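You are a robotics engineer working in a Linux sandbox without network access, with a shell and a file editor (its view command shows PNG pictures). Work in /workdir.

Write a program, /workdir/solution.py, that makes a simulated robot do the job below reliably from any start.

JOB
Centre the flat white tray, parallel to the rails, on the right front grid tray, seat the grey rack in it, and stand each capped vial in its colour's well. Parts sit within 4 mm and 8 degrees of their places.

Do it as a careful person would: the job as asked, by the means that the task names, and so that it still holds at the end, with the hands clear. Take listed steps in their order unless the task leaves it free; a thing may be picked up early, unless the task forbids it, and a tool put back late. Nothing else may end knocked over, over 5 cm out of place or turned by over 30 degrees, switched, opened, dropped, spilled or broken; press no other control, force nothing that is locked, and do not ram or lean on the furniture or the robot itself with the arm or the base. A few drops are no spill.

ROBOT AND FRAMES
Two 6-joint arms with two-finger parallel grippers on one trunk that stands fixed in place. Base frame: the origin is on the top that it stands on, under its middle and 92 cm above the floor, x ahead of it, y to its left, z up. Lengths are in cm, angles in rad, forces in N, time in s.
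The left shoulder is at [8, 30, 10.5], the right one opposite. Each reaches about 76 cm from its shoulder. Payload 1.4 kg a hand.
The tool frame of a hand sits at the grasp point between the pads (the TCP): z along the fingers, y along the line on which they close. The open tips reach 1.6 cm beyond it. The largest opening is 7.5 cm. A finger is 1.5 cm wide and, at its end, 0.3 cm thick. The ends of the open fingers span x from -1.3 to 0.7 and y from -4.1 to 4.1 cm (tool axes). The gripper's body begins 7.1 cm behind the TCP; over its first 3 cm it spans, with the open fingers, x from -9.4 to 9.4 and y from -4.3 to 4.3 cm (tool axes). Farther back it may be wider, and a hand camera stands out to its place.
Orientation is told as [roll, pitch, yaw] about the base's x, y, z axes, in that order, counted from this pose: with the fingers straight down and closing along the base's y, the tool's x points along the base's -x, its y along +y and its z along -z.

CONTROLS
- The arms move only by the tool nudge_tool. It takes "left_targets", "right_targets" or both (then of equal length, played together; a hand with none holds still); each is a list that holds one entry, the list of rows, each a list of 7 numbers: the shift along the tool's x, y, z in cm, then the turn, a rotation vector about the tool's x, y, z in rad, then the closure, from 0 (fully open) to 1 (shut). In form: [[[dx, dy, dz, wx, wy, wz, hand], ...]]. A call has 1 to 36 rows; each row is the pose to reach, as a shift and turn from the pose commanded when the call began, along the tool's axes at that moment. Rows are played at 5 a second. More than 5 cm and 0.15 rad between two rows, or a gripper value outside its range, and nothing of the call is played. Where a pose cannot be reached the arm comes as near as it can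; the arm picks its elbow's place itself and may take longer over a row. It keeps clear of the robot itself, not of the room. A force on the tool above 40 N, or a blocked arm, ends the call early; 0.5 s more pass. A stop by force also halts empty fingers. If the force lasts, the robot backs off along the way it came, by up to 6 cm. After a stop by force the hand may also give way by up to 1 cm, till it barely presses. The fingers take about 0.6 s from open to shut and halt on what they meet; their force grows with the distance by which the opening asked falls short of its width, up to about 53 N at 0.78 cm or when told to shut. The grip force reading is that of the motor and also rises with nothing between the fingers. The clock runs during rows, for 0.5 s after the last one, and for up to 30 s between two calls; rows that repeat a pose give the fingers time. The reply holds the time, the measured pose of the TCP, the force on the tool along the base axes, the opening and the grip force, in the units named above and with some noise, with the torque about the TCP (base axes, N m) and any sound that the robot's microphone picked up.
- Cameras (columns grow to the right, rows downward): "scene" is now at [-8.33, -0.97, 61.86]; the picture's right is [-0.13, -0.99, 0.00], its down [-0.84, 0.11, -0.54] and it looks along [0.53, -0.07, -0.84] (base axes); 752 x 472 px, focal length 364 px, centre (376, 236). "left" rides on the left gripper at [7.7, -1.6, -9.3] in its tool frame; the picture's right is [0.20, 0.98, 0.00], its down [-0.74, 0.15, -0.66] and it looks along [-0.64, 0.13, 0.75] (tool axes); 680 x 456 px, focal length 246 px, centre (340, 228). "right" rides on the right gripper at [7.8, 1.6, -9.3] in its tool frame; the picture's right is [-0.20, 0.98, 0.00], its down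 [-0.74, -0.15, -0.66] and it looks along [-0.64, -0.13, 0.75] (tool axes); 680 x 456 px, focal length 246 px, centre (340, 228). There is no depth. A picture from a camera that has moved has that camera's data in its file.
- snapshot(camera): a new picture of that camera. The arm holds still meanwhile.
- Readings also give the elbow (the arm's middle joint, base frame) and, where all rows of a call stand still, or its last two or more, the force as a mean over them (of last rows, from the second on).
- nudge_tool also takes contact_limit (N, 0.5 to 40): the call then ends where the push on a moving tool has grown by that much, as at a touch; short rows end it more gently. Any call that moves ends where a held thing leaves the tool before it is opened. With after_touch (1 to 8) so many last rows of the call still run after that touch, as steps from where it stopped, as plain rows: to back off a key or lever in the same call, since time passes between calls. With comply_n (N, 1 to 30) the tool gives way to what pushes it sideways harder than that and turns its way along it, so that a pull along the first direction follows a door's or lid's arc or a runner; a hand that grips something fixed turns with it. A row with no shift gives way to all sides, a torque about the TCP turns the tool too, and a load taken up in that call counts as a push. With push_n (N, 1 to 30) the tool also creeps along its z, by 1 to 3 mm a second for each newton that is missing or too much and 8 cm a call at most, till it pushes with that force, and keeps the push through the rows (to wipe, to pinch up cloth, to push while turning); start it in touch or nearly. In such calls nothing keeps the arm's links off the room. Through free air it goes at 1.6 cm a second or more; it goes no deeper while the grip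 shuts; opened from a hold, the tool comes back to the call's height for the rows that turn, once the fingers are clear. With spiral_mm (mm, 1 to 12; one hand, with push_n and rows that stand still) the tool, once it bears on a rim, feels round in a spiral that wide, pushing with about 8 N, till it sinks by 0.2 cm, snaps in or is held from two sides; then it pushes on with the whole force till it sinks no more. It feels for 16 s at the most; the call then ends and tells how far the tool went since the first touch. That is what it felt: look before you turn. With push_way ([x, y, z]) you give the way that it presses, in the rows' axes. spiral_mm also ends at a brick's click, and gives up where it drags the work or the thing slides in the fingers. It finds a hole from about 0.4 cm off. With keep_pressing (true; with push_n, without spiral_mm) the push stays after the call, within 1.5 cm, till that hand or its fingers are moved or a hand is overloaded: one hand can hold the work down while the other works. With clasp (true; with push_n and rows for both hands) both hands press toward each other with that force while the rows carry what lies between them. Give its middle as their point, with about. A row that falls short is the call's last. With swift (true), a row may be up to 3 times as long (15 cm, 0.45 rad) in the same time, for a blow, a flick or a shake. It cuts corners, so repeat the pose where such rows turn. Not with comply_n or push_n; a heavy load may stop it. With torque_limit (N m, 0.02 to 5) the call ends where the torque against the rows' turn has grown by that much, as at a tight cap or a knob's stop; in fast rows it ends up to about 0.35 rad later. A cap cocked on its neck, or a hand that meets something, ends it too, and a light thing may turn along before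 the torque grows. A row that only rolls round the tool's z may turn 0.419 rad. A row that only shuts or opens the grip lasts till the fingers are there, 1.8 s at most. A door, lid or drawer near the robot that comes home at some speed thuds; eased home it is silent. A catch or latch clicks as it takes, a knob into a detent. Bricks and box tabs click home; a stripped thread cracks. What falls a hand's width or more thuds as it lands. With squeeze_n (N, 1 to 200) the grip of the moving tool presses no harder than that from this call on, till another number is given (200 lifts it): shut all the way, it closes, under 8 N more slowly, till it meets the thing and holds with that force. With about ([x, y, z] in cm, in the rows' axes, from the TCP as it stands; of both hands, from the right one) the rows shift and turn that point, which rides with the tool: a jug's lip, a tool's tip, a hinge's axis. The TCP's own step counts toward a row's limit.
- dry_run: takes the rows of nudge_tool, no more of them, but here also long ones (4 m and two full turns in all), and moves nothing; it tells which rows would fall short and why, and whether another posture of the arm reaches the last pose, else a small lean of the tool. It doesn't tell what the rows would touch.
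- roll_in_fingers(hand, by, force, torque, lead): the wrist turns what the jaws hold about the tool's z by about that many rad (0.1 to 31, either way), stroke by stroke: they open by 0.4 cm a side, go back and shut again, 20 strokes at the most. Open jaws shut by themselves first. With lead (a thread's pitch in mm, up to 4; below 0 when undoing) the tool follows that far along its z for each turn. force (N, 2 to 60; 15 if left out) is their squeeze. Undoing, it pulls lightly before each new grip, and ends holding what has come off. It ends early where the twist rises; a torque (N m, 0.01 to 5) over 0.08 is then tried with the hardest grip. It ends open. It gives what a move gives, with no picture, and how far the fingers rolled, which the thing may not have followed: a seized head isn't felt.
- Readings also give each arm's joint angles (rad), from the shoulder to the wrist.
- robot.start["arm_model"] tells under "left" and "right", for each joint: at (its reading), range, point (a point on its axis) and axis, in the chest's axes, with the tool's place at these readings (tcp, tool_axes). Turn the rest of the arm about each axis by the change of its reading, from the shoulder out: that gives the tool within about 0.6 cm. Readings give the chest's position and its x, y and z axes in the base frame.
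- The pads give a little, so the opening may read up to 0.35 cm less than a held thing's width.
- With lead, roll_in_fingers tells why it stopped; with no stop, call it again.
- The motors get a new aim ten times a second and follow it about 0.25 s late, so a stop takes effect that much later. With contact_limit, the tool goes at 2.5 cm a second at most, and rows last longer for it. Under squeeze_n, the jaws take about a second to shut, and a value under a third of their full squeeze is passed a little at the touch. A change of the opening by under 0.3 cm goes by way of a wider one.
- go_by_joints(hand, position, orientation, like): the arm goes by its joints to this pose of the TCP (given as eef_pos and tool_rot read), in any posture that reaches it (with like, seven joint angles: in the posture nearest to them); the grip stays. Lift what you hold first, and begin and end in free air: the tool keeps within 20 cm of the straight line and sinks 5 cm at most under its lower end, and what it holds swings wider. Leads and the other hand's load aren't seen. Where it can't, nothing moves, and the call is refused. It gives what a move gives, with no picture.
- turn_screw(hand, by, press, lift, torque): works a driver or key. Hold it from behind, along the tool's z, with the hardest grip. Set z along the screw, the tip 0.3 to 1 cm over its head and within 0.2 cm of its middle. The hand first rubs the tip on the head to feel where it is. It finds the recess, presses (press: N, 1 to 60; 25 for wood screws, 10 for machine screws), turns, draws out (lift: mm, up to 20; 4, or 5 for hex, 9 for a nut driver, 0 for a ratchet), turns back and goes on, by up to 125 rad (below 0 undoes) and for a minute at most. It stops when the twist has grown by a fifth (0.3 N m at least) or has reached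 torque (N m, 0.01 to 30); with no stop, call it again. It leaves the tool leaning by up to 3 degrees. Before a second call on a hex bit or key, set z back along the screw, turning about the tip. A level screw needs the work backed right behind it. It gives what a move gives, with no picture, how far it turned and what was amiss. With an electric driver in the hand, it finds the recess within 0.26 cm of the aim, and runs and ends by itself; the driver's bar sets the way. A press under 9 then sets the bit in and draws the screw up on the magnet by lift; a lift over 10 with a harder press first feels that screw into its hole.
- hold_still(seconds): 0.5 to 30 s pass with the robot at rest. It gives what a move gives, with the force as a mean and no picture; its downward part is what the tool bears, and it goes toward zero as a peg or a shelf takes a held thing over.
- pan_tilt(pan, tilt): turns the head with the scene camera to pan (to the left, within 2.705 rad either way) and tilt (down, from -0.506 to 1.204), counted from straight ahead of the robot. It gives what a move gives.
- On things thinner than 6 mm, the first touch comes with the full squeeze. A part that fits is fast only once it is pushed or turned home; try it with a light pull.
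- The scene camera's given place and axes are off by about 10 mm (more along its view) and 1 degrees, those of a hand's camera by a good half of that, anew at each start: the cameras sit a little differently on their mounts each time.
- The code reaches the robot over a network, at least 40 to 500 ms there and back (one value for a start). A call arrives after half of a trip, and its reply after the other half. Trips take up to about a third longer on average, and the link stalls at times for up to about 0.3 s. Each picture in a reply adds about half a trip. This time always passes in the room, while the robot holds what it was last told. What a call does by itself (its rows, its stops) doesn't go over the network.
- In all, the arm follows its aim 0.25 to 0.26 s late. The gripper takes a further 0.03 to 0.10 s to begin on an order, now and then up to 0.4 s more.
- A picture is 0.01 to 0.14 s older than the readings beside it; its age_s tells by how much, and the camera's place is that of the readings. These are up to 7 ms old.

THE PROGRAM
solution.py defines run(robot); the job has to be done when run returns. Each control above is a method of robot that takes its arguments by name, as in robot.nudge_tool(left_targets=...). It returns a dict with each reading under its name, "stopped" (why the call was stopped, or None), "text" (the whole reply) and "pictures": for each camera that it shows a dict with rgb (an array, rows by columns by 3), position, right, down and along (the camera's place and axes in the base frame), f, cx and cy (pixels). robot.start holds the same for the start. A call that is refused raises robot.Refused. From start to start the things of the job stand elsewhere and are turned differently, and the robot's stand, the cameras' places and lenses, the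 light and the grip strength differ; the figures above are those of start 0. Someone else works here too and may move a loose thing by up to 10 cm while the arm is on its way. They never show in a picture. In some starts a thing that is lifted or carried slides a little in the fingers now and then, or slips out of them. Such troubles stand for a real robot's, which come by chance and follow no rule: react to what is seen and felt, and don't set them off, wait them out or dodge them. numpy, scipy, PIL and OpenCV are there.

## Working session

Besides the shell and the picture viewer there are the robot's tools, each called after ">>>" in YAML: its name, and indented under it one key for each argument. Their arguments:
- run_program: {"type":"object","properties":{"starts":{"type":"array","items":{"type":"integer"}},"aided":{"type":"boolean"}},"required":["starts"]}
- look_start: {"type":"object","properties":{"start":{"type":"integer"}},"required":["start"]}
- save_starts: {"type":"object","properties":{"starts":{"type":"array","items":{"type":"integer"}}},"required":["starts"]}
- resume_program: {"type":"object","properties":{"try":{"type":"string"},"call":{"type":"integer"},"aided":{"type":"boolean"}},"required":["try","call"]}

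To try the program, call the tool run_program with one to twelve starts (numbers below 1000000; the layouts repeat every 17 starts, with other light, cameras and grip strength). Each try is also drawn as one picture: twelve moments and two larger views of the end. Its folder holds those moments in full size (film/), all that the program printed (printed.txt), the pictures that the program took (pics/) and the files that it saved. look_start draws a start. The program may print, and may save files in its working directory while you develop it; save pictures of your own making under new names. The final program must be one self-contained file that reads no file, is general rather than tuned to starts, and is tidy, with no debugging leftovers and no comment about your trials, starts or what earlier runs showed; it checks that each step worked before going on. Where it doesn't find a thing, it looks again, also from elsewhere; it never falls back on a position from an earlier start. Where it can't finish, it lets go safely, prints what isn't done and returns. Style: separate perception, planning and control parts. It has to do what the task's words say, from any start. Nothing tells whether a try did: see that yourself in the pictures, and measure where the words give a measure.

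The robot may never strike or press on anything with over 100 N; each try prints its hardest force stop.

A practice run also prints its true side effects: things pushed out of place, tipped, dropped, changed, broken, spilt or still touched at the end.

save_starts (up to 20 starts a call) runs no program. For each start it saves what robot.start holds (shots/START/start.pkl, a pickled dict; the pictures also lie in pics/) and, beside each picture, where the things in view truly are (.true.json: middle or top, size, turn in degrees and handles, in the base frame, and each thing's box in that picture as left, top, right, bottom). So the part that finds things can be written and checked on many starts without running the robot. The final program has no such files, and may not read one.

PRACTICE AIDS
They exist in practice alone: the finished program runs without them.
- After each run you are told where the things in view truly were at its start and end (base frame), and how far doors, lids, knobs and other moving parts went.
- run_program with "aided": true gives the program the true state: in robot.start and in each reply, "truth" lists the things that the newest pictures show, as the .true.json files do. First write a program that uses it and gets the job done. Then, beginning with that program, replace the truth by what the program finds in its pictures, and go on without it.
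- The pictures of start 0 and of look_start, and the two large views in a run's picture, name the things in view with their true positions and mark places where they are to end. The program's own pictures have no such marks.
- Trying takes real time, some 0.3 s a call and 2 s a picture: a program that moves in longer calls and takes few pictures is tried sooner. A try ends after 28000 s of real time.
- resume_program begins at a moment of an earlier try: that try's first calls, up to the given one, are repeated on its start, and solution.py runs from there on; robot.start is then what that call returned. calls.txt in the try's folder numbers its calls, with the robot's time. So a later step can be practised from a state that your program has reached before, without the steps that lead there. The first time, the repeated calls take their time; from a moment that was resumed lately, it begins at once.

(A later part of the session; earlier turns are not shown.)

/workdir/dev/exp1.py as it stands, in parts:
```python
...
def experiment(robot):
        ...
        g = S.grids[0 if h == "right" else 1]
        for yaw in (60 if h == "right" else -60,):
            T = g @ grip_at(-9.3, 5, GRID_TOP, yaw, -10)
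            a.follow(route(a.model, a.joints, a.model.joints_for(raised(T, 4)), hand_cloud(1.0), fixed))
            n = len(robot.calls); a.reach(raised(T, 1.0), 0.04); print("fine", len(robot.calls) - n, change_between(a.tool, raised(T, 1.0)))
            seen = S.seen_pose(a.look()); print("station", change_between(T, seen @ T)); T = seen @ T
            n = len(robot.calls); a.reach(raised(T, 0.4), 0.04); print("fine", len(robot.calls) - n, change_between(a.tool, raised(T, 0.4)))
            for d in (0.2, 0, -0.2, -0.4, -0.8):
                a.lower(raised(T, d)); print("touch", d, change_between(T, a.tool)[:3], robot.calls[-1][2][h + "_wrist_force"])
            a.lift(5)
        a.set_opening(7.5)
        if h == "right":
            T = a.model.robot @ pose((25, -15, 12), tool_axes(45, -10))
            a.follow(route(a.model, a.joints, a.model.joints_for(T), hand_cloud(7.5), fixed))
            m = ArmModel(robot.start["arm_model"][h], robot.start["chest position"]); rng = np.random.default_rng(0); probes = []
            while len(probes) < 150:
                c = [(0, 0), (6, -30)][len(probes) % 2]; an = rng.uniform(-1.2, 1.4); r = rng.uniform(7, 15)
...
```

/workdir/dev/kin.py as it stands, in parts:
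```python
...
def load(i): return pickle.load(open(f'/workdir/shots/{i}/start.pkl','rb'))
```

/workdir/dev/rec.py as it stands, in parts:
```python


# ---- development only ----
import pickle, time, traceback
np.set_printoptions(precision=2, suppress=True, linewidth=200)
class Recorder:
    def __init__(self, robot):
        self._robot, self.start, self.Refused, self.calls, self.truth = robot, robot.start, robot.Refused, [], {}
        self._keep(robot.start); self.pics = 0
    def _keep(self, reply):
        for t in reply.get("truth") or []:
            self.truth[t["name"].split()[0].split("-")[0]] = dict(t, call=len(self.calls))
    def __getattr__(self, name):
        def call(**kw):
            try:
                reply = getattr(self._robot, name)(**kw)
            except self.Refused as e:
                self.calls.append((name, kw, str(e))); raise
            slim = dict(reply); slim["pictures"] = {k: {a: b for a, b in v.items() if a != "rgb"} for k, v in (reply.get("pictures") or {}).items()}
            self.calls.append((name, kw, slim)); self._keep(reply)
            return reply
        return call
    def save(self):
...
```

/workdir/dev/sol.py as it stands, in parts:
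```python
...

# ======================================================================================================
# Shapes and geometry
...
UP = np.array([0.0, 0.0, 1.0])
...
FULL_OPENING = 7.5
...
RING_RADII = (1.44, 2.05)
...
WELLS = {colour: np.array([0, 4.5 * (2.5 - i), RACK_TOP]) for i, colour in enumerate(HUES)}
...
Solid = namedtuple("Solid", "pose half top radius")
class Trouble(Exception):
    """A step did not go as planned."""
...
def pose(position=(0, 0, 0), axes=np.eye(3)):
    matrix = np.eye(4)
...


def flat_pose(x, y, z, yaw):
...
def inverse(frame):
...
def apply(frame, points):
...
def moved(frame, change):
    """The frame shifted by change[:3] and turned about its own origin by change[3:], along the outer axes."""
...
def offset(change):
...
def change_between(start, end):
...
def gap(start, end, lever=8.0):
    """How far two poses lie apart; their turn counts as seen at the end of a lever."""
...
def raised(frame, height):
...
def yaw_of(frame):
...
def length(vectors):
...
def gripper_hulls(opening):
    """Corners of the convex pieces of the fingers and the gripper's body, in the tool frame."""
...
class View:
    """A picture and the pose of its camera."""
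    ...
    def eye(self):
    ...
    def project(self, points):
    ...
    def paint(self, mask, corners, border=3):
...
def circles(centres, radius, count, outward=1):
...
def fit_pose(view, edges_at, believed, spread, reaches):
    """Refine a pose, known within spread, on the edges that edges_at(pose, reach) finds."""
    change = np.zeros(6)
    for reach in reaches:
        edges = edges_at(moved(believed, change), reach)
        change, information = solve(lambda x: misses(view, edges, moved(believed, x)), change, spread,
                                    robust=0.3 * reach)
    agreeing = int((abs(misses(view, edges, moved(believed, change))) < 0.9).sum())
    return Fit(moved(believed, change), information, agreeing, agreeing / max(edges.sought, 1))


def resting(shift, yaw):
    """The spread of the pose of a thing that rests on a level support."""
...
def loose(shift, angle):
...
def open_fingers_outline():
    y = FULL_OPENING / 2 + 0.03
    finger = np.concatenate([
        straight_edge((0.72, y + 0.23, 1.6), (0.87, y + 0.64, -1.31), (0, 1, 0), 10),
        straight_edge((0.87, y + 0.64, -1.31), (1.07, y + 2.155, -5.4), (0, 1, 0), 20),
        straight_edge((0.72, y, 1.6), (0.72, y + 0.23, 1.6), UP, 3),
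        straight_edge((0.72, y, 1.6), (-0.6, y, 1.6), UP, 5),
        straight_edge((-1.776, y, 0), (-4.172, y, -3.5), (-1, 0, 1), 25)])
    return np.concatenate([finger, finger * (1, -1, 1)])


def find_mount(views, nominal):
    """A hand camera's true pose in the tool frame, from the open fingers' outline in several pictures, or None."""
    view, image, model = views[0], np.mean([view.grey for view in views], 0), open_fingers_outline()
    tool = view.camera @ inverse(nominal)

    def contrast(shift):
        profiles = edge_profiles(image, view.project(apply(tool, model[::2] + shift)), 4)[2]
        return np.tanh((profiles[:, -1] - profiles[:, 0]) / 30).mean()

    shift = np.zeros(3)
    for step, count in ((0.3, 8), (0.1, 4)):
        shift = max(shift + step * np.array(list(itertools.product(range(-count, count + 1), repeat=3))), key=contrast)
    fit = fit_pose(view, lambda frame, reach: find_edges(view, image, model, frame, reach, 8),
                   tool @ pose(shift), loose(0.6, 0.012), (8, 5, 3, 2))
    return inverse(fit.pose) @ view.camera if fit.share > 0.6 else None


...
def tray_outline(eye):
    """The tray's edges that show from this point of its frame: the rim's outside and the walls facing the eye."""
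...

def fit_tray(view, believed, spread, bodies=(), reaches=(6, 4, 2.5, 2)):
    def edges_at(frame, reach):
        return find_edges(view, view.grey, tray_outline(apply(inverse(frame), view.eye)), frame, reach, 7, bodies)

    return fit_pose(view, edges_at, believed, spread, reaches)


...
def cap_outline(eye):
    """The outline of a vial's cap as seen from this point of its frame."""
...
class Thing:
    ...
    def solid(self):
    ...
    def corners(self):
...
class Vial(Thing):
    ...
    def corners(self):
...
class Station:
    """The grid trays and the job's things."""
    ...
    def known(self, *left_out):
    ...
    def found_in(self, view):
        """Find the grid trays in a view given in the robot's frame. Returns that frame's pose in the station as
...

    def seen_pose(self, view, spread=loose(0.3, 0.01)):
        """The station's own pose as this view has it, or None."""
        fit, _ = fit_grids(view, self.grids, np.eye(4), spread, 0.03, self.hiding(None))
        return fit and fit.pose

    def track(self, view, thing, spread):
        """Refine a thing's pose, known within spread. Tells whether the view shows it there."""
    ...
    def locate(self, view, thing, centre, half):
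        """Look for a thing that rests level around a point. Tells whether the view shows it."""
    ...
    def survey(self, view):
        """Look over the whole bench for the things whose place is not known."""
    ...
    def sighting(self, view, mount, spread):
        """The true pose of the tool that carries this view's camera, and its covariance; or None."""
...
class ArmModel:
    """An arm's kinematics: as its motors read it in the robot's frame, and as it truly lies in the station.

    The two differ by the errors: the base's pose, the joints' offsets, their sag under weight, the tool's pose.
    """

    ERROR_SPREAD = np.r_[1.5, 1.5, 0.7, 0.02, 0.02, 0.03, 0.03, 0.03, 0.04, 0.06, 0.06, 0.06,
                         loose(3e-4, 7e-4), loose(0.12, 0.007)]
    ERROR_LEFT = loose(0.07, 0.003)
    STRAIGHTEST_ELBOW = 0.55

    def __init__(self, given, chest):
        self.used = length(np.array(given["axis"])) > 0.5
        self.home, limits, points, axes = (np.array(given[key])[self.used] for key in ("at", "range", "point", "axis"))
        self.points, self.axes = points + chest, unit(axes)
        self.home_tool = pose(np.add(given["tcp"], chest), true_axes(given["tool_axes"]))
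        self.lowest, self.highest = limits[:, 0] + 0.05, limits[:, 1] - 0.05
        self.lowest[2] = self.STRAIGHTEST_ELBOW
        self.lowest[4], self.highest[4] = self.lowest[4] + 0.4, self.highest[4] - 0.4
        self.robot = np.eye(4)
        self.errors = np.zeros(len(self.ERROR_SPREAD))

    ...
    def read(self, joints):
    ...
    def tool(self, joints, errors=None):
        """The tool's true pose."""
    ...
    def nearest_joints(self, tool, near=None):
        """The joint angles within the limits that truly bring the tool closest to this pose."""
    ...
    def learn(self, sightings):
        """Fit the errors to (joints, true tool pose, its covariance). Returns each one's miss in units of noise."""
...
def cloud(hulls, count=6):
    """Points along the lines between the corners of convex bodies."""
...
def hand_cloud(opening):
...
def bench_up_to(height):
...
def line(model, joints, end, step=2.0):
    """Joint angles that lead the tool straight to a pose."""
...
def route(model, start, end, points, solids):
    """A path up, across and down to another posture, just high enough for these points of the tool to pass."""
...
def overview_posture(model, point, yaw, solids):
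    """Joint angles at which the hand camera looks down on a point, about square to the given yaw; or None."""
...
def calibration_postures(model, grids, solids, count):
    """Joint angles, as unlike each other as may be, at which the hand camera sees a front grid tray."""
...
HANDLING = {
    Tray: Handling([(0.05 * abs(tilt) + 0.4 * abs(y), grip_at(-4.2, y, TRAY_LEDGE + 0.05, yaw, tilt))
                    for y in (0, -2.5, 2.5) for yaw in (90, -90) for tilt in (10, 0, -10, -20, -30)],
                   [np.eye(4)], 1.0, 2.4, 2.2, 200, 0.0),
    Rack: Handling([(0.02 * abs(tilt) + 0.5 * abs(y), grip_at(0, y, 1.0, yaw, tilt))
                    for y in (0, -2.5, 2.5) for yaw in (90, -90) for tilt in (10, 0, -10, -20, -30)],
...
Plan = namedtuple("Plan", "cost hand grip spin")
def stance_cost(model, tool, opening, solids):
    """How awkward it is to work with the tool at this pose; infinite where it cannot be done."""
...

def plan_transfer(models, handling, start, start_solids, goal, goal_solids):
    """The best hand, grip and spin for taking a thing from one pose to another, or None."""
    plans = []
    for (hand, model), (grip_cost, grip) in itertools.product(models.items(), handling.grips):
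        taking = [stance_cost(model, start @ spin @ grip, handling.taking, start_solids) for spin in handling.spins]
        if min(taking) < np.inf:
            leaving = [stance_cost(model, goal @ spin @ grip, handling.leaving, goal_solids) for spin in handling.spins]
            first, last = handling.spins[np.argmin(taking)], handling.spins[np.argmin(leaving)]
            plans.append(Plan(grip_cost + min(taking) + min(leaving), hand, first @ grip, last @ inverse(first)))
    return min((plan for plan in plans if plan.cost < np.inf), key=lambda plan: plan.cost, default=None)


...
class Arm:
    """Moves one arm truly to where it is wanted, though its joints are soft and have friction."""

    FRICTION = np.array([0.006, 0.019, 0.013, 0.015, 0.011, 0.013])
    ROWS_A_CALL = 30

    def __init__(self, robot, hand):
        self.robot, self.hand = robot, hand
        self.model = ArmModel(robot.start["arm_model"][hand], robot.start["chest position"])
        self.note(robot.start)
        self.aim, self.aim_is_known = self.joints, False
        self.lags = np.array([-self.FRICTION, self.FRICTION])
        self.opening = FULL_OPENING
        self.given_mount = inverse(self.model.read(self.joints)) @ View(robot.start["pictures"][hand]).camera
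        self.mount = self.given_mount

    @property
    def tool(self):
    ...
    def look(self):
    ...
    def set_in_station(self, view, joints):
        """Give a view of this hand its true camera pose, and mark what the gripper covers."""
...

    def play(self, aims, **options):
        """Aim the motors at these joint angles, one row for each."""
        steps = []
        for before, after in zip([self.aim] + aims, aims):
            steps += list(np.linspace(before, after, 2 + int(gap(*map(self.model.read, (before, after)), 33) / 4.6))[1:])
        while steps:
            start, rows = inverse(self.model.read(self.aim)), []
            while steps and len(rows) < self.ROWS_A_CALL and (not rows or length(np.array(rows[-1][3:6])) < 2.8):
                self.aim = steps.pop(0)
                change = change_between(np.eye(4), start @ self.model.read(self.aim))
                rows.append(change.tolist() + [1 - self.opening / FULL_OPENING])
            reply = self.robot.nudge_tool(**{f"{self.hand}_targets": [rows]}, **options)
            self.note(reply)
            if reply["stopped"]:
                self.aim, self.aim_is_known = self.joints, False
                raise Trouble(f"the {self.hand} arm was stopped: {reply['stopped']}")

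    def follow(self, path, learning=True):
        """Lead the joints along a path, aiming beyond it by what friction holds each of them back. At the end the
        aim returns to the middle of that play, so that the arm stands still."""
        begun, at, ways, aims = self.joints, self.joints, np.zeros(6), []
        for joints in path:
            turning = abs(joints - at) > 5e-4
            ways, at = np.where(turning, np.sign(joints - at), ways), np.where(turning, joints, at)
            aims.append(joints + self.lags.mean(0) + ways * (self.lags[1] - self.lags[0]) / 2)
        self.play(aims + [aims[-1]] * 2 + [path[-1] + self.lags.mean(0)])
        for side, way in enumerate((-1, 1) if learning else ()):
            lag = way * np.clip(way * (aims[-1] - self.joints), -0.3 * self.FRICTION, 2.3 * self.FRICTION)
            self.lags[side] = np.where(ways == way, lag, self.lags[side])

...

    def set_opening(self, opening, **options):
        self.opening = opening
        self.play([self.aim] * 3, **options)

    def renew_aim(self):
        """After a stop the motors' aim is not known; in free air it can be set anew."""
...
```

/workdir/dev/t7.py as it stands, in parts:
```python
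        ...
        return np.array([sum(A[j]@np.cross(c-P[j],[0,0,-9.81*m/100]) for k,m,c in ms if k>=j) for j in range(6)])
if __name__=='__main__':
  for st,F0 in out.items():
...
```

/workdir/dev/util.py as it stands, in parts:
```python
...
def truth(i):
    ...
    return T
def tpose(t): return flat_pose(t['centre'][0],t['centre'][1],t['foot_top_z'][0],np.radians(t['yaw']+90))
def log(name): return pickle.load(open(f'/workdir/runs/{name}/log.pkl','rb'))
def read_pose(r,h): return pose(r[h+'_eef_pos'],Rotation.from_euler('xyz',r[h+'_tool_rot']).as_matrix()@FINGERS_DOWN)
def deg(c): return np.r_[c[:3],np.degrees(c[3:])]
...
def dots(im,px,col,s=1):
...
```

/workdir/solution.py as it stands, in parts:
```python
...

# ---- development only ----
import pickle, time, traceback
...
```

```bash
cd /workdir/dev; python - <<'E'
from util import *
np.set_printoptions(precision=1)
o=pickle.load(open(glob.glob('/workdir/runs/*_start5/out.pkl')[-1],'rb')); q0=o[3][2]; last=q0
for t,aim,q in o: print(t,'q',(q-q0)*1e3,'lag',(aim-q)*1e3)
E
```

```text
hold q [-0.6  1.4 -1.7  1.7 -1.6 -0.9] lag [ 3.  -7.  -0.7 -0.5 -1.3  3.2]
hold q [-0.   0.   0.4 -0.4 -0.  -0. ] lag [ 2.4 -5.6 -2.8  1.7 -2.9  2.3]
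hold q [0. 0. 0. 0. 0. 0.] lag [ 2.4 -5.6 -2.4  1.3 -2.9  2.3]
hold q [0. 0. 0. 0. 0. 0.] lag [ 2.4 -5.6 -2.4  1.3 -2.9  2.3]
ramp q [ 0.7 -1.7  2.9 -2.5  1.4 -0.1] lag [ 2.3 -7.8  3.6 10.   4.1  6.6]
ramp q [ 1.4 -1.1  2.3 -1.2  2.9  0.4] lag [  2.3 -10.7   5.8  10.5   3.9   7.6]
ramp q [ 1.2 -0.5  1.1  0.4  1.9  2.9] lag [  3.2 -13.5   8.5  10.7   6.2   6.7]
ramp q [ 1.5 -1.7  2.7  1.7  1.5  4.8] lag [  3.7 -14.6   8.5  11.2   7.9   6.3]
ramp q [ 1.6 -2.5  3.8  1.3  1.6  5. ] lag [  4.3 -16.1   8.9  13.4   9.2   7.8]
ramp q [ 1.3 -3.1  5.1  1.4  0.8  4.5] lag [  5.3 -17.8   9.2  15.1  11.3   9.8]
ramp q [ 1.8 -2.7  4.9  2.   2.9  8.8] lag [  5.6 -20.4  11.   16.3  10.5   7.1]
ramp q [ 1.7 -3.9  8.8  1.8  3.1 10.2] lag [  6.4 -21.6   8.7  18.3  11.6   7.3]
ramp q [ 4.8 -6.  11.4 10.4  7.9 10.8] lag [  4.  -21.7   7.5  11.5   8.2   8.2]
ramp q [ 4.7 -6.9 12.7 10.1  7.9 10.7] lag [  4.8 -23.1   7.8  13.6   9.5   9.9]
ramp q [ 4.8 -9.6 13.2  9.3  9.8 13.2] lag [  5.4 -22.7   8.9  16.2   8.9   8.9]
ramp q [  6.  -14.8  17.3   9.7  10.4  16.4] lag [  5.  -19.8   6.3  17.6   9.7   7.3]
ramp q [  6.2 -17.3  21.2   8.3  10.4  16.6] lag [  5.5 -19.6   4.   20.8  11.    8.6]
ramp q [  7.9 -18.4  20.7  17.   14.5  22.1] lag [  4.5 -20.7   6.1  13.9   8.1   4.7]
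ramp q [  8.1 -19.5  22.1  16.3  16.3  24.3] lag [  4.9 -22.    6.2  16.4   7.6   4. ]
ramp q [  5.9 -15.9  14.7  20.2  13.3  23.1] lag [ -2.3   4.5  -6.9 -11.2  -6.7 -15.3]
ramp q [  6.3 -15.2  13.7  20.6  13.2  22.5] lag [ -3.4   6.1  -7.5 -13.4  -7.9 -16.3]
ramp q [  4.6 -15.   13.4  20.6  13.3  18.9] lag [ -2.5   8.1  -8.7 -15.2  -9.4 -14.2]
ramp q [  4.7 -14.5  11.9  22.6  12.3  16.8] lag [ -3.2  10.   -8.8 -19.   -9.6 -13.7]
ramp q [  5.2 -15.3  13.1  20.6  14.1  14.7] lag [ -4.5  13.1 -11.6 -18.8 -12.8 -13.1]
ramp q [  4.3 -13.4  10.   21.6  11.4  11. ] lag [ -4.3  13.4 -10.  -21.6 -11.4 -11. ]
ramp q [  4.8 -13.5   9.7  21.   12.4   8.6] lag [ -5.5  15.8 -11.3 -22.8 -13.8 -10.2]
ramp q [ 4.5 -8.9  8.8 20.5 12.1  6.9] lag [ -5.9  13.5 -11.9 -24.1 -14.7 -10. ]
ramp q [  3.3 -10.8  11.8   5.9  10.3   3. ] lag [ -5.5  17.6 -16.5 -11.3 -14.3  -7.7]
ramp q [  3.8 -10.   11.3   1.5  10.3   2.2] lag [ -6.7  19.1 -17.6  -8.7 -15.5  -8.4]
ramp q [ 3.4 -9.3 10.4  1.9 10.2  1.8] lag [ -7.   20.7 -18.2 -10.9 -16.8  -9.6]
ramp q [ 3.3 -7.6  6.4  4.2 10.2  1.8] lag [ -7.6  21.3 -15.8 -15.  -18.1 -11.1]
ramp q [ 2.9 -5.1  7.   2.5 10.   1. ] lag [ -7.9  21.  -18.  -15.1 -19.3 -12. ]
ramp q [ 1.7 -1.1  6.8  1.   9.  -0.5] lag [ -7.4  19.3 -19.3 -15.4 -19.6 -12. ]
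ramp q [ 0.4 -0.7  5.8 -6.1  4.  -5.3] lag [ -6.9  21.2 -19.8 -10.1 -15.9  -8.8]
ramp q [ 0.3 -0.3  5.2 -5.9  4.  -5.3] lag [ -7.5  23.1 -20.8 -12.1 -17.2 -10.3]
ramp q [-0.9  3.8  5.1 -6.3  3.1 -6.1] lag [ -7.   21.3 -22.3 -13.5 -17.6 -11. ]
ramp q [-0.2  7.6  4.3 -6.2  2.7 -8. ] lag [ -8.4  19.8 -23.1 -15.4 -18.6 -10.7]
ramp q [ -3.    8.1   2.1  -6.6  -3.8 -13.2] lag [ -6.4  21.6 -22.4 -16.8 -13.3  -7.1]
ramp q [ -2.4  10.4  -0.3  -8.7  -3.  -12.3] lag [ -7.7  21.5 -21.6 -16.5 -15.5  -9.6]
ramp q [ -2.5  15.6  -4.9  -9.2  -3.  -12.4] lag [ -8.3  18.6 -18.5 -17.8 -16.8 -11. ]
again q [-1.2 -2.2  9.4 -4.6  0.2  5.2] lag [ 1.2  2.2 -9.4  4.6 -0.2 -5.2]
again q [-2.2 -2.6  8.7 -4.8 -1.5  3.4] lag [ 2.2  2.6 -8.7  4.8  1.5 -3.4]
again q [-1.7 -1.6  3.8  0.5 -2.9  3.7] lag [ 1.7  1.6 -3.8 -0.5  2.9 -3.7]
again q [-1.1 -1.4  5.8 -1.9  0.2  5.3] lag [ 1.1  1.4 -5.8  1.9 -0.2 -5.3]
again q [-1.8  0.8  7.  -2.4  0.1  5.1] lag [ 1.8 -0.8 -7.   2.4 -0.1 -5.1]
again q [-2.4 -1.4  8.6 -4.3 -0.2  3. ] lag [ 2.4  1.4 -8.6  4.3  0.2 -3. ]
again q [-0.4 -0.7  8.3 -2.1  0.   4.5] lag [ 0.4  0.7 -8.3  2.1 -0.  -4.5]
again q [-0.8 -2.6  6.1 -3.2 -0.3  2.1] lag [ 0.8  2.6 -6.1  3.2  0.3 -2.1]
again q [-1.1  0.4  3.3 -1.   0.   4.3] lag [ 1.1 -0.4 -3.3  1.  -0.  -4.3]
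again q [-1.8 -1.5  7.5 -2.9 -0.5  1.6] lag [ 1.8  1.5 -7.5  2.9  0.5 -1.6]
again q [-1.6 -1.   3.4 -2.5  0.1  4.2] lag [ 1.6  1.  -3.4  2.5 -0.1 -4.2]
again q [-1.9  1.1  2.2  0.6 -1.2  5.2] lag [ 1.9 -1.1 -2.2 -0.6  1.2 -5.2]
dither q [ 0.9  0.3  8.6 -6.4  3.2  2.4] lag [ 0.5  3.  -7.3  1.2  0.4 -0.6]
dither q [-2.8 -0.6 12.1 -6.6  2.1  4.2] lag [  0.7   2.9 -10.7   7.8  -2.   -2. ]
dither q [-3.4 -1.1 12.9 -7.8  3.1  1.9] lag [  0.4   0.4 -14.8  10.2  -2.9  -3. ]
dither q [-3.8  0.6 10.  -4.7  4.   3.1] lag [ 0.7 -1.6 -9.9  3.6  1.2  1. ]
dither q [-10.   -0.    9.   -6.    5.7   0.5] lag [-0.8 -7.5 -9.7  4.4 -4.8  0.4]
dither q [ 4.8 -2.9 12.1 -1.8  3.9  2.5] lag [  3.6  -1.6 -13.6  10.   -1.3   0.2]
dither q [ 0.  -2.3 12.5 -3.4  3.   1.8] lag [ -2.1  -4.3 -11.8   3.8  -7.9  -4.5]
dither q [ 0.8 -1.7  9.8 -5.4  4.4  1.3] lag [ -1.1  -2.1 -10.2   5.7  -4.3  -3.3]
```

```bash
cd /workdir/dev; cat >> util.py <<'E'
from PIL import Image
def full_log(name):
    run=glob.glob(f'/workdir/runs/{name}*')[0]
    st,calls=pickle.load(open(run+'/log.pkl','rb')); fs=[f for f in sorted(glob.glob(run+'/pics/*.png')) if not f.split('/')[-1].startswith('000')]; k=0
    for n,kw,r in calls:
        if not isinstance(r,str):
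            for c,p in r['pictures'].items():
                if k<len(fs): assert fs[k].endswith(c+'.png'); p['rgb']=np.array(Image.open(fs[k]).convert('RGB')); p['file']=fs[k]
                k+=1
    return st,calls
E
python - <<'E'
from util import *
np.set_printoptions(precision=1)
st,calls=full_log('007'); o=pickle.load(open('/workdir/runs/007_start5/out.pkl','rb')); h='right'
m=ArmModel(st['arm_model'][h],st['chest position']); k=np.array([10,10,10,1e3,1e3,1e3])
for t,aim,q in o:
    if t in('again','dither','hold'): print(t,change_between(m.read(aim),m.read(q))*k)
given=inverse(read_pose(st,h))@View(st['pictures'][h]).camera; g=tpose(truth(5)['central']); S=Station(); S.grids=[np.eye(4),pose((0,22.2,0))]
for n,kw,r in calls:
    if h+'_eef_pos' in r: E=inverse(g)@read_pose(r,h)
    else:
        v=View(r['pictures'][h]); v.camera=E@given
        for hull in gripper_hulls(7.5): v.paint(v.covered,apply(E,hull),15)
        T,C=S.sighting(v,given,loose(3,.08)); print(change_between(E,T)*k,np.sqrt(np.diag(C))*k)
E
```

```text
hold [ 0.2 -1.5 -2.8 -4.   6.8 -0.2]
hold [ 0.2 -1.5 -2.8 -4.9  5.1 -0.7]
hold [ 0.2 -1.5 -2.7 -4.9  5.1 -0.7]
hold [ 0.2 -1.5 -2.7 -4.9  5.1 -0.7]
again [-1.2 -0.7 -1.6 -0.3  3.5 -6.2]
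again [-0.9 -0.8 -1.3  1.5  2.5 -5.2]
again [-1.1 -0.4 -0.4  2.4  4.2 -4.7]
again [-1.  -0.6 -1.  -0.3  3.5 -6.2]
again [-1.1 -0.9 -2.1 -1.   6.2 -6.7]
again [-0.9 -1.1 -1.7 -0.3  3.5 -5.2]
again [-1.6 -0.5 -1.9 -1.   6.2 -4.7]
again [-0.7 -0.4 -0.6  0.5  0.8 -2.7]
again [-0.6 -0.5 -1.  -0.3  3.5 -5.2]
again [-1.  -0.9 -1.4 -0.3  3.5 -3.2]
again [-0.2 -0.6 -0.5  0.5  0.8 -5.7]
again [-0.7 -0.6 -1.   0.7  5.2 -6.7]
dither [-1.4 -0.5 -0.8 -0.4  3.2 -1. ]
dither [-0.6 -0.7 -1.6 -1.6 -0.2 -3. ]
dither [-1.1 -0.9 -3.6 -3.6  3.8 -3.9]
dither [-1.5 -0.6 -3.2 -1.3  7.8  0.5]
dither [-1.2 -0.9 -5.3 -8.2 11.   0.3]
dither [-0.4 -1.9 -4.1 -2.7  4.6 -3.7]
dither [ -2.   -1.   -4.7 -10.4  10.5  -3.8]
dither [-1.1 -0.5 -3.4 -5.5  5.8 -2.9]
[   0.4    8.6    6.8   18.7 -117.1   40.6] [0.2 0.1 0.2 1.6 1.7 1.1]
[   0.6    8.2    6.7   18.8 -117.    39.4] [0.2 0.1 0.2 1.6 1.7 1.1]
[   0.6    8.3    6.8   18.5 -116.6   40.2] [0.2 0.1 0.2 1.6 1.7 1.1]
[   0.6    8.3    6.7   18.7 -116.8   40.6] [0.2 0.1 0.2 1.6 1.7 1.1]
[   0.6    8.5    6.5   19.1 -116.8   40.3] [0.2 0.1 0.2 1.6 1.7 1.1]
[   0.5    8.4    6.7   18.8 -117.    40.2] [0.2 0.1 0.2 1.6 1.7 1.1]
[   0.3    9.4    6.8   17.  -116.3   43. ] [0.2 0.1 0.2 1.6 1.7 1.1]
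[   0.2    9.7    6.9   18.1 -117.6   45. ] [0.2 0.1 0.2 1.6 1.7 1.1]
[   0.7    8.5    6.6   17.4 -115.4   38.6] [0.2 0.1 0.2 1.6 1.8 1.1]
[   0.     9.6    6.7   17.8 -116.2   44.1] [0.2 0.1 0.2 1.6 1.7 1.1]
```

```bash
cd /workdir/dev; python - <<'E'
p='/workdir/dev/parts/k_arm.py'; s=open(p).read()
a=s.index('    def follow('); b=s.index('    def set_opening')
s=s[:a]+'''    def follow(self, path, settling=False):
        """Lead the joints along a path, aiming beyond it by what friction holds each of them back; then aim at
        the middle of that play, so that the arm stands still. Settling, they back off at the end and all come in
        from the same sides, which repeats well, and what they miss by is allowed for from then on."""
        at, ways, aims, end = self.joints, np.zeros(6), [], path[-1] + self.bias
        for joints in path:
            turning = abs(joints - at) > 0.002
            ways, at = np.where(turning, np.sign(joints - at), ways), np.where(turning, joints, at)
            aims.append(joints + self.bias + ways * self.FRICTION)
        if settling:
            aims[-1:] = [end - self.SETTLING_WAYS * (1.4 * self.FRICTION + 0.006)] * 2
            aims += [end + self.SETTLING_WAYS * (self.FRICTION - left) for left in (0.0056, 0.0028, 0.0008, 0)]
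        self.play(aims + [aims[-1], end])
        if settling:
            self.bias = np.clip(self.bias + 0.85 * (path[-1] - self.joints), -0.05, 0.05)

    def reach(self, tool, tolerance):
        """Go straight to a pose in free air, and settle there until within tolerance sideways."""
        path = line(self.model, self.joints, tool)
        for _ in range(6):
            self.follow(path, settling=True)
            path = path[-1:]
            if length(change_between(self.tool, tool) * (1, 1, 0.4, 4, 4, 4)) < tolerance:
                return
        if gap(self.tool, tool) > 0.4:
            raise Trouble(f"the {self.hand} hand fell short of its aim")

    def lower(self, tool, step=0.4):
        """Go gently toward a pose where something may be met. Returns how far above it the tool stays."""
        self.follow(line(self.model, self.joints, tool, step))
        return self.tool[2, 3] - tool[2, 3]

    def lift(self, height, step=0.8):
        self.follow(line(self.model, self.joints, raised(self.tool, height), step))

    def may_take(self, joints):
        """Whether the robot, which keeps clear of itself, would let the arm into this posture."""
        above = self.model.nearest_joints(raised(self.model.tool(joints), 8), joints)
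        rows = [self.row(self.aim, aim) for aim in [*np.linspace(self.aim, above, 5)[1:], (above + joints) / 2, joints]]
        return not any("fall short" in key for key in self.robot.dry_run(**{f"{self.hand}_targets": [rows]}))

'''+s[b:]
a=s.index('    def play('); b=s.index('            reply = self.robot.nudge')
s=s[:a]+'''    def row(self, start, aim):
        change = change_between(np.eye(4), inverse(self.model.read(start)) @ self.model.read(aim))
        return change.tolist() + [1 - self.opening / FULL_OPENING]

    def play(self, aims, **options):
        """Aim the motors at these joint angles, one after the other."""
        steps = []
        for before, after in zip([self.aim] + aims, aims):
            steps += list(np.linspace(before, after, 2 + int(gap(*map(self.model.read, (before, after)), 33) / 4.6))[1:])
        while steps:
            start, rows = self.aim, []
            while steps and len(rows) < self.ROWS_A_CALL and (not rows or length(rows[-1][3:6]) < 2.9):
                self.aim = steps.pop(0)
                rows.append(self.row(start, self.aim))
'''+s[b:]
s=s.replace("    ROWS_A_CALL = 30","    SETTLING_WAYS = np.array([1, 1, 1, -1, 1, 1])\n    ROWS_A_CALL = 36").replace("self.lags = np.array([-self.FRICTION, self.FRICTION])","self.bias = np.zeros(6)")
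s=s.replace("        self.mount = self.given_mount\n","        self.mount = self.given_mount\n        self.load, self.grip = None, None\n")
open(p,'w').write(s)

p='/workdir/dev/parts/d_view.py'; s=open(p).read()
s=s.replace('moved(believed, change)','believed @ offset(change)').replace('moved(believed, x)','believed @ offset(x)').replace('known within spread, on','known within spread along its own axes, on')
open(p,'w').write(s)
p='/workdir/dev/parts/f_things.py'; s=open(p).read()
s=s.replace("    return np.concatenate([finger, finger * (1, -1, 1)])","    return np.concatenate([finger, finger * (1, -1, 1)]) - 0.08 * UP")
s=s.replace("reaches=(6, 4, 2.5, 2)","reaches=(8, 5, 3, 2)")
open(p,'w').write(s)

p='/workdir/dev/parts/i_plan.py'; s=open(p).read()
a=s.index('def plan_transfer')
s=s[:a]+'''def plan_transfers(models, handling, start, start_solids, goal, goal_solids):
    """The hands, grips and spins by which a thing can be taken from one pose to another, best first."""
    plans = []
    for (hand, model), (grip_cost, grip) in itertools.product(models.items(), handling.grips):
        taking = [stance_cost(model, start @ spin @ grip, handling.taking, start_solids) for spin in handling.spins]
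        if min(taking) < np.inf:
            leaving = [stance_cost(model, goal @ spin @ grip, handling.leaving, goal_solids) for spin in handling.spins]
            last = handling.spins[np.argmin(leaving)]
            plans += [Plan(grip_cost + cost + min(leaving), hand, first @ grip, last @ inverse(first))
                      for first, cost in zip(handling.spins, taking)]
    return sorted((plan for plan in plans if plan.cost < np.inf), key=lambda plan: plan.cost)


'''
s=s.replace('''                    for y in (0, -2.5, 2.5) for yaw in (90, -90) for tilt in (10, 0, -10, -20, -30)],
                   [np.eye(4)], 2 * RACK''','''                    for y in (0, -2.5, 2.5, -5, 5, -9, 9) for yaw in (90, -90) for tilt in (10, 0, -10, -20, -30)],
                   [np.eye(4)], 2 * RACK''')
open(p,'w').write(s)
p='/workdir/dev/parts/h_model.py'; s=open(p).read()
s=s.replace("    STRAIGHTEST_ELBOW = 0.55\n","    ELBOW_RANGE = (0.55, 2.7)\n").replace("self.lowest[2] = self.STRAIGHTEST_ELBOW","self.lowest[2], self.highest[2] = self.ELBOW_RANGE")
open(p,'w').write(s)
E
cat > parts/m_job.py <<'E'
# ======================================================================================================
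# The job's steps
# ======================================================================================================

class Job:
    PARKED = np.array([-1.3, 0.2, 1.35, 1.45, np.pi / 2, 0])
    HEAD_TILT = 0.98

    def __init__(self, robot):
        self.robot, self.station = robot, Station()
        self.arms = {hand: Arm(robot, hand) for hand in ("left", "right")}
        self.scene_frame = np.eye(4)
        self.body = []

    def solids(self, *left_out):
        return self.body + [bench_up_to(0)] + [thing.solid() for thing in self.station.known(*left_out)]

    def travel(self, arm, joints, settling=False):
        points = hand_cloud(arm.opening)
        if arm.load:
            points = np.r_[points, apply(inverse(arm.grip), cloud([arm.load.corners()], 12))]
        arm.renew_aim()
        arm.follow(route(arm.model, arm.joints, joints, points, self.solids(arm.load)), settling)

    def park(self, *left_out):
        for arm in self.arms.values():
            if arm not in left_out and abs(arm.joints - self.PARKED).max() > 0.1:
                self.travel(arm, self.PARKED)

    def hover(self, arm, tool):
        self.park(arm)
        self.travel(arm, arm.model.nearest_joints(tool), settling=True)

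    def scene(self):
        view = View(self.robot.snapshot(camera="scene")["pictures"]["scene"])
        view.camera = self.scene_frame @ view.camera
        return view

    def find_station(self):
        self.park()
        self.robot.pan_tilt(pan=self.robot.start["head pan, tilt"][0], tilt=self.HEAD_TILT)
        self.scene_frame = self.station.found_in(self.scene())
        robot = flat_pose(*self.scene_frame[:2, 3], 0, yaw_of(self.scene_frame))
        self.body = [Solid(robot, (0, 0), 60, 3.5), Solid(robot, (0, 0), 5, 5.5)]
        for arm in self.arms.values():
            arm.model.robot = robot
            self.body.append(Solid(robot @ pose((*arm.model.points[0, :2], 0)), (0, 0), 14, 4.8))

    def calibrate(self, arm):
        looks = []
        self.park(arm)
        for joints in calibration_postures(arm.model, self.station.grids, self.solids(), 9):
            self.travel(arm, joints, settling=True)
            looks.append((arm.look(), arm.joints))
        arm.mount = find_mount([view for view, _ in looks], arm.given_mount)
        for spread in (loose(3, 0.08), loose(0.4, 0.015)):
            seen = [(joints, self.station.sighting(arm.set_in_station(view, joints), arm.mount, spread))
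                    for view, joints in looks]
            misses = arm.model.learn([(joints, *sighting) for joints, sighting in seen if sighting])
        print(misses)

    def overview(self, arm, thing):
        self.park(arm)
        arm.set_opening(FULL_OPENING)
        self.travel(arm, overview_posture(arm.model, apply(thing.pose, thing.top * UP), yaw_of(thing.pose), self.solids()), True)
        return arm.look()

    def plan(self, thing, goal, supports):
        models = {hand: arm.model for hand, arm in self.arms.items()}
        plans = plan_transfers(models, HANDLING[type(thing)], thing.pose, self.solids(thing), goal, self.solids(thing, *supports))
        return next((plan for plan in plans[:25] if self.arms[plan.hand].may_take(models[plan.hand].nearest_joints(thing.pose @ plan.grip))), None)

    def pick(self, arm, thing, grip):
        handling = HANDLING[type(thing)]
        if thing is self.station.tray:
            if not self.station.locate(self.overview(arm, thing), thing, thing.pose[:3, 3] * (1, 1, 0), 12):
                raise Trouble("not seen")
        arm.opening = handling.taking
        clear = thing.top + 2.5 - grip[2, 3]
        self.hover(arm, raised(thing.pose @ grip, clear + 4))
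        view = arm.look()
        if not (self.station.track(view, thing, resting(0.3, 0.02)) if thing is self.station.tray else self.station.locate(view, thing, thing.pose[:3, 3] * (1, 1, 0), 12)):
            raise Trouble("not seen")
        arm.reach(raised(thing.pose @ grip, clear), 0.12)
        if not self.station.track(arm.look(), thing, resting(0.2, 0.02)):
            raise Trouble("not seen")
        if arm.lower(thing.pose @ grip, 0.6) > 0.4:
            raise Trouble("blocked")
        self.station.track(arm.look(), thing, resting(0.1, 0.02))
        arm.set_opening(0, squeeze_n=handling.squeeze)
        if abs(arm.width - handling.width + 0.15) > 0.4:
            raise Trouble("missed")
        arm.load, arm.grip = thing, inverse(thing.pose) @ arm.tool
        self.check_grip(arm)
        arm.lift(3)
        self.check_grip(arm)

    def check_grip(self, arm):
        view, thing = arm.look(), arm.load
        thing.pose = arm.tool @ inverse(arm.grip)
        if not self.station.track(view, thing, (0.2, 0.2, 0.1, 0.003, 0.003, 0.003) if isinstance(thing, Vial) else loose(0.2, 0.04)):
            raise Trouble("not seen in hand")
        arm.grip = inverse(thing.pose) @ arm.tool
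        return view

    def goal_in(self, view, thing):
        if thing.support is self.station.rack:
            if not self.station.track(view, thing.support, loose(0.3, 0.01)):
                raise Trouble("rack not seen")
            return thing.goal()
        seen = self.station.seen_pose(view)
        if seen is None:
            raise Trouble("grid not seen")
        return seen @ thing.goal()

    def put(self, arm, spin, spot=None):
        thing = arm.load
        handling = HANDLING[type(thing)]
        goal, depth = (thing.goal(), handling.depth) if spot is None else (spot, 0)

        def tool_at(height):
            return raised(goal @ spin @ arm.grip, height)

        self.hover(arm, tool_at(depth + 2.5))
        for tolerance in (0.1, 0.05):
            view = self.check_grip(arm)
            goal = self.goal_in(view, thing) if spot is None else spot
            arm.reach(tool_at(depth + 0.6), tolerance)
        if depth > 1 and arm.lower(tool_at(depth - 0.8)) > 0.45:
            raise Trouble("blocked")
        arm.lower(tool_at(-0.2))
        self.check_grip(arm)
        arm.set_opening(handling.leaving)
        arm.load = None
        arm.lift(thing.top + 3 - arm.grip[2, 3])
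        if not isinstance(thing, Vial):
            view = self.overview(arm, thing)
            view.camera = inverse(self.station.seen_pose(view)) @ view.camera
            self.station.track(view, thing, resting(0.5, 0.02))

    def do(self):
        self.find_station()
        self.station.survey(self.scene())
        for arm in self.arms.values():
            self.calibrate(arm)
        for thing in self.station.things:
            plan = self.plan(thing, thing.goal(), (self.station.tray, self.station.rack))
            if plan:
                arm = self.arms[plan.hand]
                self.pick(arm, thing, plan.grip)
                self.put(arm, plan.spin)
        self.park()
        self.scene()


def run(robot):
    Job(robot).do()
E
cat >> rec.py <<'E'
_run = run
def run(robot):
    robot = Recorder(robot); out = open("trace.txt", "w")
    def say(*a): print(len(robot.calls), *a, file=out, flush=True)
    def key(t): return {"white": "flat"}.get(t.name.split()[0], t.name.split()[0])
    def true(t):
        e, g = robot.truth.get(key(t)), robot.truth.get("central")
        return e and g and "true %s foot %s yaw %s tilt %s" % (np.array(e["centre"][:2]) - g["centre"][:2], e["foot_top_z"][0], e["yaw"] + 90, e["tilt"])
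    def d(T): c = change_between(np.eye(4), T); return np.r_[c[:3], np.degrees(c[3:])]
    def wrap(cls, name, after=None, before=None):
        f = getattr(cls, name, None)
        if f is None: return
        def g(self, *a, **k):
            if before: say(name, *before(self, *a, **k))
            r = f(self, *a, **k)
            if after: say("  " + name, *after(r, self, *a, **k))
            return r
        setattr(cls, name, g)
    for c in (Tray, Rack, Vial):
        wrap(c, "fit", lambda r, s, *a, **k: (s.name, d(r.pose), r.agreeing, round(r.share, 2), true(s)))
    wrap(Station, "seen_pose", lambda r, s, *a, **k: (r is not None and d(r),))
    wrap(Arm, "reach", lambda r, s, T, tol: (tol, change_between(T, s.tool)[:3], "bias", (s.bias * 1e3).round()))
    wrap(Arm, "lower", lambda r, s, T, *a: (change_between(T, s.tool)[:3], "z", T[2, 3].round(2), robot.calls[-1][2][s.hand + "_wrist_force"]))
    wrap(Arm, "set_opening", lambda r, s, o, **k: (o, s.width, robot.calls[-1][2].get(s.hand + "_grip_force")))
    wrap(Arm, "may_take", lambda r, s, q: (r, q))
    wrap(ArmModel, "learn", lambda r, s, *a: (r.round(1), s.errors[:3], np.degrees(s.errors[3:12]).round(1)))
    wrap(Job, "pick", before=lambda s, arm, t, *a: (arm.hand, t.name, "=========="))
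    wrap(Job, "put", before=lambda s, arm, *a, **k: (arm.hand, "----"))
    wrap(Job, "recover", before=lambda s, *a, **k: ("!!!!!!!!", a))
    try: _run(robot)
    except Exception: traceback.print_exc()
    robot.save()
E
cat > build.sh <<'E'
#!/bin/bash
cd /workdir/dev; cat parts/*.py > sol.py
if [ "$1" = dev ]; then cat sol.py rec.py > ../solution.py; elif [ "$1" = final ]; then cp sol.py ../solution.py; fi
E
bash build.sh dev
```

```text
(no output)
```

>>> run_program:
  starts: [2]
  aided: true

```text
start 2: the program ran to its end; ended at 214 s after 70 calls; force stops 0; side effects: flat tray is still touched; picture: runs/008_start2/film.png
truly, at the start (base frame, cm): flat white tray middle [46.3, -37.0, 0.9], turned -90.0 degrees; grey sample rack middle [21.0, -21.2, 1.2], turned -73.0 degrees; green-capped vial middle [9.7, 9.7, 2.6], turned -121.0 degrees; red-capped vial middle [25.6, 6.6, 2.6], turned 57.0 degrees; purple-capped vial middle [19.0, 12.8, 2.6], turned -117.0 degrees; yellow-capped vial middle [13.7, 0.9, 2.6], turned -125.0 degrees; blue-capped vial middle [26.1, -2.0, 2.6], turned -105.0 degrees; orange-capped vial middle [19.7, -0.6, 2.6], turned -61.0 degrees; lane stop peg middle [37.0, 40.5, 0.8], slid to 0.0 (shut 0.0, open 2.5); left grid tray middle [46.6, 14.6, 1.4], turned -90.0 degrees; central grid tray middle [46.6, -7.6, 1.4], turned -90.0 degrees; glass vial middle [64.3, 33.1, 1.9], turned -151.0 degrees; glass vial middle [64.3, 36.3, 1.9], turned 172.0 degrees; glass vial middle [64.3, 39.6, 1.9], turned 135.0 degrees; glass vial middle [67.9, 33.1, 1.9], turned 71.0 degrees; glass vial middle [67.9, 36.3, 1.9], turned 34.0 degrees
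truly, at the end (base frame, cm): flat white tray middle [46.6, -7.2, 4.2], turned -87.0 degrees; grey sample rack middle [21.0, -21.2, 1.2], turned -73.0 degrees; green-capped vial middle [9.7, 9.7, 2.6], turned -121.0 degrees; red-capped vial middle [25.6, 6.6, 2.6], turned 57.0 degrees; purple-capped vial middle [19.0, 12.8, 2.6], turned -117.0 degrees; yellow-capped vial middle [13.7, 0.9, 2.6], turned -125.0 degrees; blue-capped vial middle [26.1, -2.0, 2.6], turned -105.0 degrees; orange-capped vial middle [19.7, -0.6, 2.6], turned -61.0 degrees; central grid tray middle [46.7, -7.6, 1.4], turned -90.0 degrees; left grid tray middle [46.6, 14.6, 1.4], turned -90.0 degrees; side grid tray middle [71.6, -12.9, -0.3], turned -90.0 degrees; lane stop peg middle [37.0, 40.5, 0.8], slid to 0.0 (shut 0.0, open 2.5)
truly, parts that move: lane stop peg slides from 0 (shut) to 25 (open) mm: 0 at the start, 0 to 0 on the way, 0 at the end; main switch turns from 0 (shut) to 60 (open) degrees: 60 at the start, 60 to 60 on the way, 60 at the end; infeed switch turns from 0 (shut) to 60 (open) degrees: 0 at the start, 0 to 0 on the way, 0 at the end; fill button slides from 0 (shut) to 4 (open) mm: -0 at the start, -0 to -0 on the way, -0 at the end; outfeed switch turns from 0 (shut) to 60 (open) degrees: 0 at the start, 0 to 0 on the way, 0 at the end; turntable switch turns from 0 (shut) to 60 (open) degrees: 0 at the start, 0 to 0 on the way, 0 at the end
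[0.66 2.11 0.95 1.49 1.65 1.69 1.04 0.67 0.82]
[1.74 0.62 2.19 0.97 0.81 1.71 1.48 1.32 2.7 ]
Traceback (most recent call last):
  File "solution.py", line 1318, in run
    try: _run(robot)
         ~~~~^^^^^^^
  File "solution.py", line 1264, in run
    Job(robot).do()
    ~~~~~~~~~~~~~^^
  File "solution.py", line 1258, in do
    self.put(arm, plan.spin)
    ~~~~~~~~^^^^^^^^^^^^^^^^
  File "solution.py", line 1303, in g
    r = f(self, *a, **k)
  File "solution.py", line 1233, in put
    view = self.check_grip(arm)
  File "solution.py", line 1209, in check_grip
    raise Trouble("not seen in hand")
<run_path>.Trouble: not seen in hand
```

```bash
cd /workdir; cat $(ls -d runs/* | tail -1)/trace.txt | cut -c1-170 | head -90
```

```text
7   fit white tray [ -0.37 -29.43   0.01  -0.02   0.01   0.02] 291 0.97 true [ -0.3 -29.4] foot 0.0 yaw 0.0 tilt 0
7   fit white tray [ -0.38 -29.43   0.02  -0.     0.     0.04] 291 0.97 true [ -0.3 -29.4] foot 0.0 yaw 0.0 tilt 0
7   fit white tray [ -0.37 -29.42   0.01  -0.04   0.01  -0.01] 291 0.97 true [ -0.3 -29.4] foot 0.0 yaw 0.0 tilt 0
7   fit white tray [ -0.39 -29.42   0.03   0.03   0.     0.08] 291 0.97 true [ -0.3 -29.4] foot 0.0 yaw 0.0 tilt 0
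7   fit grey rack [-25.64 -13.63   0.02  -0.11  -0.06  16.76] 336 1.0 true [-25.6 -13.6] foot 0.0 yaw 17.0 tilt 0
26   learn [0.7 2.2 1.  1.4 1.6 1.6 1.  0.7 0.8] [-1.34  0.51  0.1 ] [ 0.1 -0.7  0.8  0.2  0.6  0.1 -0.4  1.3 -1.9]
26   learn [0.7 2.1 1.  1.5 1.7 1.7 1.  0.7 0.8] [-1.34  0.52  0.1 ] [ 0.1 -0.7  0.8  0.2  0.6  0.1 -0.4  1.3 -1.9]
46   learn [1.9 0.6 2.3 0.9 1.7 1.5 1.3 2.7] [-3.07  0.48 -1.4 ] [-0.6 -1.1 -1.2  0.9  0.3 -2.2 -4.5 -2.   4.4]
46   learn [1.7 0.6 2.2 1.  0.8 1.7 1.5 1.3 2.7] [-3.04  0.48 -1.44] [-0.5 -1.1 -1.2  0.9  0.2 -2.2 -4.4 -2.   4.4]
47   may_take False [-0.33  0.61  1.47  1.24  1.43  1.14]
48   may_take True [-0.2   0.57  1.47  1.32  1.26 -1.88]
48 pick right white tray ==========
49   set_opening 7.5 7.52 0.1
51   fit white tray [ -0.35 -29.53  -0.03   0.08  -0.42   0.08] 352 1.0 true [ -0.3 -29.4] foot 0.0 yaw 0.0 tilt 0
51   fit white tray [ -0.35 -29.53  -0.03   0.07  -0.42   0.07] 352 1.0 true [ -0.3 -29.4] foot 0.0 yaw 0.0 tilt 0
51   fit white tray [ -0.45 -31.09   0.1   -0.07   0.01  -0.02] 285 0.81 true [ -0.3 -29.4] foot 0.0 yaw 0.0 tilt 0
51   fit white tray [ -0.35 -29.54  -0.03   0.09  -0.42   0.09] 352 1.0 true [ -0.3 -29.4] foot 0.0 yaw 0.0 tilt 0
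53   fit white tray [ -0.67 -29.92   0.25   0.14  -1.03  -0.43] 169 0.87 true [ -0.3 -29.4] foot 0.0 yaw 0.0 tilt 0
54   reach 0.12 [ 0.05  0.   -0.1 ] bias [ 0. -1. -4.  7. -1. -3.]
55   fit white tray [ -0.66 -30.04   0.21  -0.03  -1.21  -0.72] 112 0.7 true [ -0.3 -29.4] foot 0.0 yaw 0.0 tilt 0
56   lower [-0.07  0.01  0.11] z 3.02 [-1.3, 1.0, 0.2]
57   fit white tray [ -0.7  -30.06   0.17  -0.08  -1.36  -1.14] 97 0.67 true [ -0.3 -29.4] foot 0.0 yaw 0.0 tilt 0
58   set_opening 0 0.97 52.7
59   fit white tray [ -0.7  -30.06  -0.05  -1.35  -0.89  -2.74] 83 0.67 true [ -0.7 -29.4] foot 0.0 yaw 0.0 tilt 0
61   fit white tray [ -1.55 -29.86   1.65  -1.38   0.96  -3.22] 89 0.7 true [ -1.6 -29.2] foot 1.4 yaw 0.0 tilt 3
61 put right ----
63   fit white tray [-0.65 -0.38  4.08 -1.26  1.74 -0.37] 88 0.69 true [-0.8 -0.1] foot 3.7 yaw 3.0 tilt 4
63   seen_pose [ 0.18  0.02  0.    0.13 -0.03 -0.09]
69   reach 0.1 [-0.01  0.11  0.05] bias [ -0. -10.  -9. -10.  -0.  -4.]
70   fit white tray [-0.11  0.08  3.66  7.91 -5.25  4.22] 36 0.28 true [-0.1  0.4] foot 2.8 yaw 3.0 tilt 6
```

```bash
cd /workdir/dev; cat > replay.py <<'E'
"""replay.py RUN [call numbers to draw]: re-run the job's code on recorded replies; keeps every fit in fits.pkl"""
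from util import *
import sol,traceback
class Done(BaseException): pass
class Replay:
    class Refused(Exception): pass
    def __init__(s,name): s.start,s.log=full_log(name); s.n=0; s.truth={}
    def __getattr__(s,name):
        def call(**kw):
            if s.n>=len(s.log): raise Done('end')
            n,k,r=s.log[s.n]
            if n!=name: raise Done(f'diverged at {s.n}: {name} for {n}')
            s.n+=1
            if isinstance(r,str): raise s.Refused(r)
            for t in r.get('truth') or []: s.truth[t['name'].split()[0].split('-')[0]]=t
            return r
        return call
def replay(name):
    import importlib.util
    src=open(glob.glob(f'/workdir/runs/{name}*')[0]+'/solution.py').read().split('# ---- development only')[0]
    ns={'__name__':'old'}; exec(src,ns); R=Replay(name); fits=[]
    for c in('Tray','Rack','Vial'):
        def w(c=c,f=ns[c].fit):
            def g(s,view,believed,spread,bodies=(),*a,**k):
                r=f(s,view,believed,spread,bodies,*a,**k); i=max(j for j in range(R.n) if R.log[j][0]=='snapshot'); cam=R.log[i][1]['camera']; arm=job.arms.get(cam)
                fits.append(dict(call=R.n,name=s.name,file=R.log[i][2]['pictures'][cam]['file'],pic={k:v for k,v in R.log[i][2]['pictures'][cam].items() if k!='rgb'},camera=view.camera.copy(),believed=believed,spread=spread,bodies=bodies,pose=r.pose,share=r.share,
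                  tool=arm and arm.tool,width=arm and arm.width,held=bool(arm and arm.load is s),truth=dict(R.truth),hand=cam)); return r
            return g
        ns[c].fit=w()
    try: job=ns['Job'](R); job.do()
    except Done as e: print(e)
    except Exception as e: print('ended',repr(e))
    pickle.dump(fits,open(f'/workdir/dev/fits_{name}.pkl','wb')); return fits
def fits_of(name):
    try: return pickle.load(open(f'/workdir/dev/fits_{name}.pkl','rb'))
    except FileNotFoundError: return replay(name)
def view_of(f):
    v=View(dict(f['pic'],rgb=np.array(Image.open(f['file']).convert('RGB')))); v.camera=f['camera']
    if f['tool'] is not None:
        for hull in gripper_hulls(f['width']): v.paint(v.covered,apply(f['tool'],hull))
    return v
def overlay(f,P=None,v=None):
    v=v or view_of(f); P=f['pose'] if P is None else P; im=v.rgb.copy(); im[cv2.Canny(v.covered*255,50,50)>0]=(0,200,255); eye=apply(inverse(P),v.eye)
    m=tray_outline(eye) if 'tray' in f['name'] else np.concatenate([circles(list(WELLS.values()),r,24) for r in RING_RADII]) if 'rack' in f['name'] else np.r_[cap_outline(eye),circles([0,0,0],1.25,24)]
    dots(im,v.project(apply(P,m[:,0])),(255,0,255)); im=np.ascontiguousarray(np.clip(im[::-1,::-1] if f['hand']!='scene' else im,0,255)); cv2.putText(im,str(f['call']),(5,20),0,0.7,(0,255,0),2); return im
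if __name__=='__main__':
    F=fits_of(sys.argv[1]); save([overlay([f for f in F if f['call']==int(c)][-1]) for c in sys.argv[2:]])
E
python replay.py 008 51 53 57 61 63 70; python -c "
from util import *
print(log('008_start2')[1][46][2]['text'])"
```

```text
[0.66 2.11 0.95 1.49 1.65 1.69 1.04 0.67 0.82]
[1.74 0.62 2.19 0.97 0.81 1.71 1.48 1.32 2.7 ]
ended Trouble('not seen in hand')
right hand would fall short: row 4, 5, 6 (row 4: joint 4, 6 at its end (1 is at the shoulder); short by 3.9 cm and 2.88 rad; another posture of the arm reaches the last pose)
```

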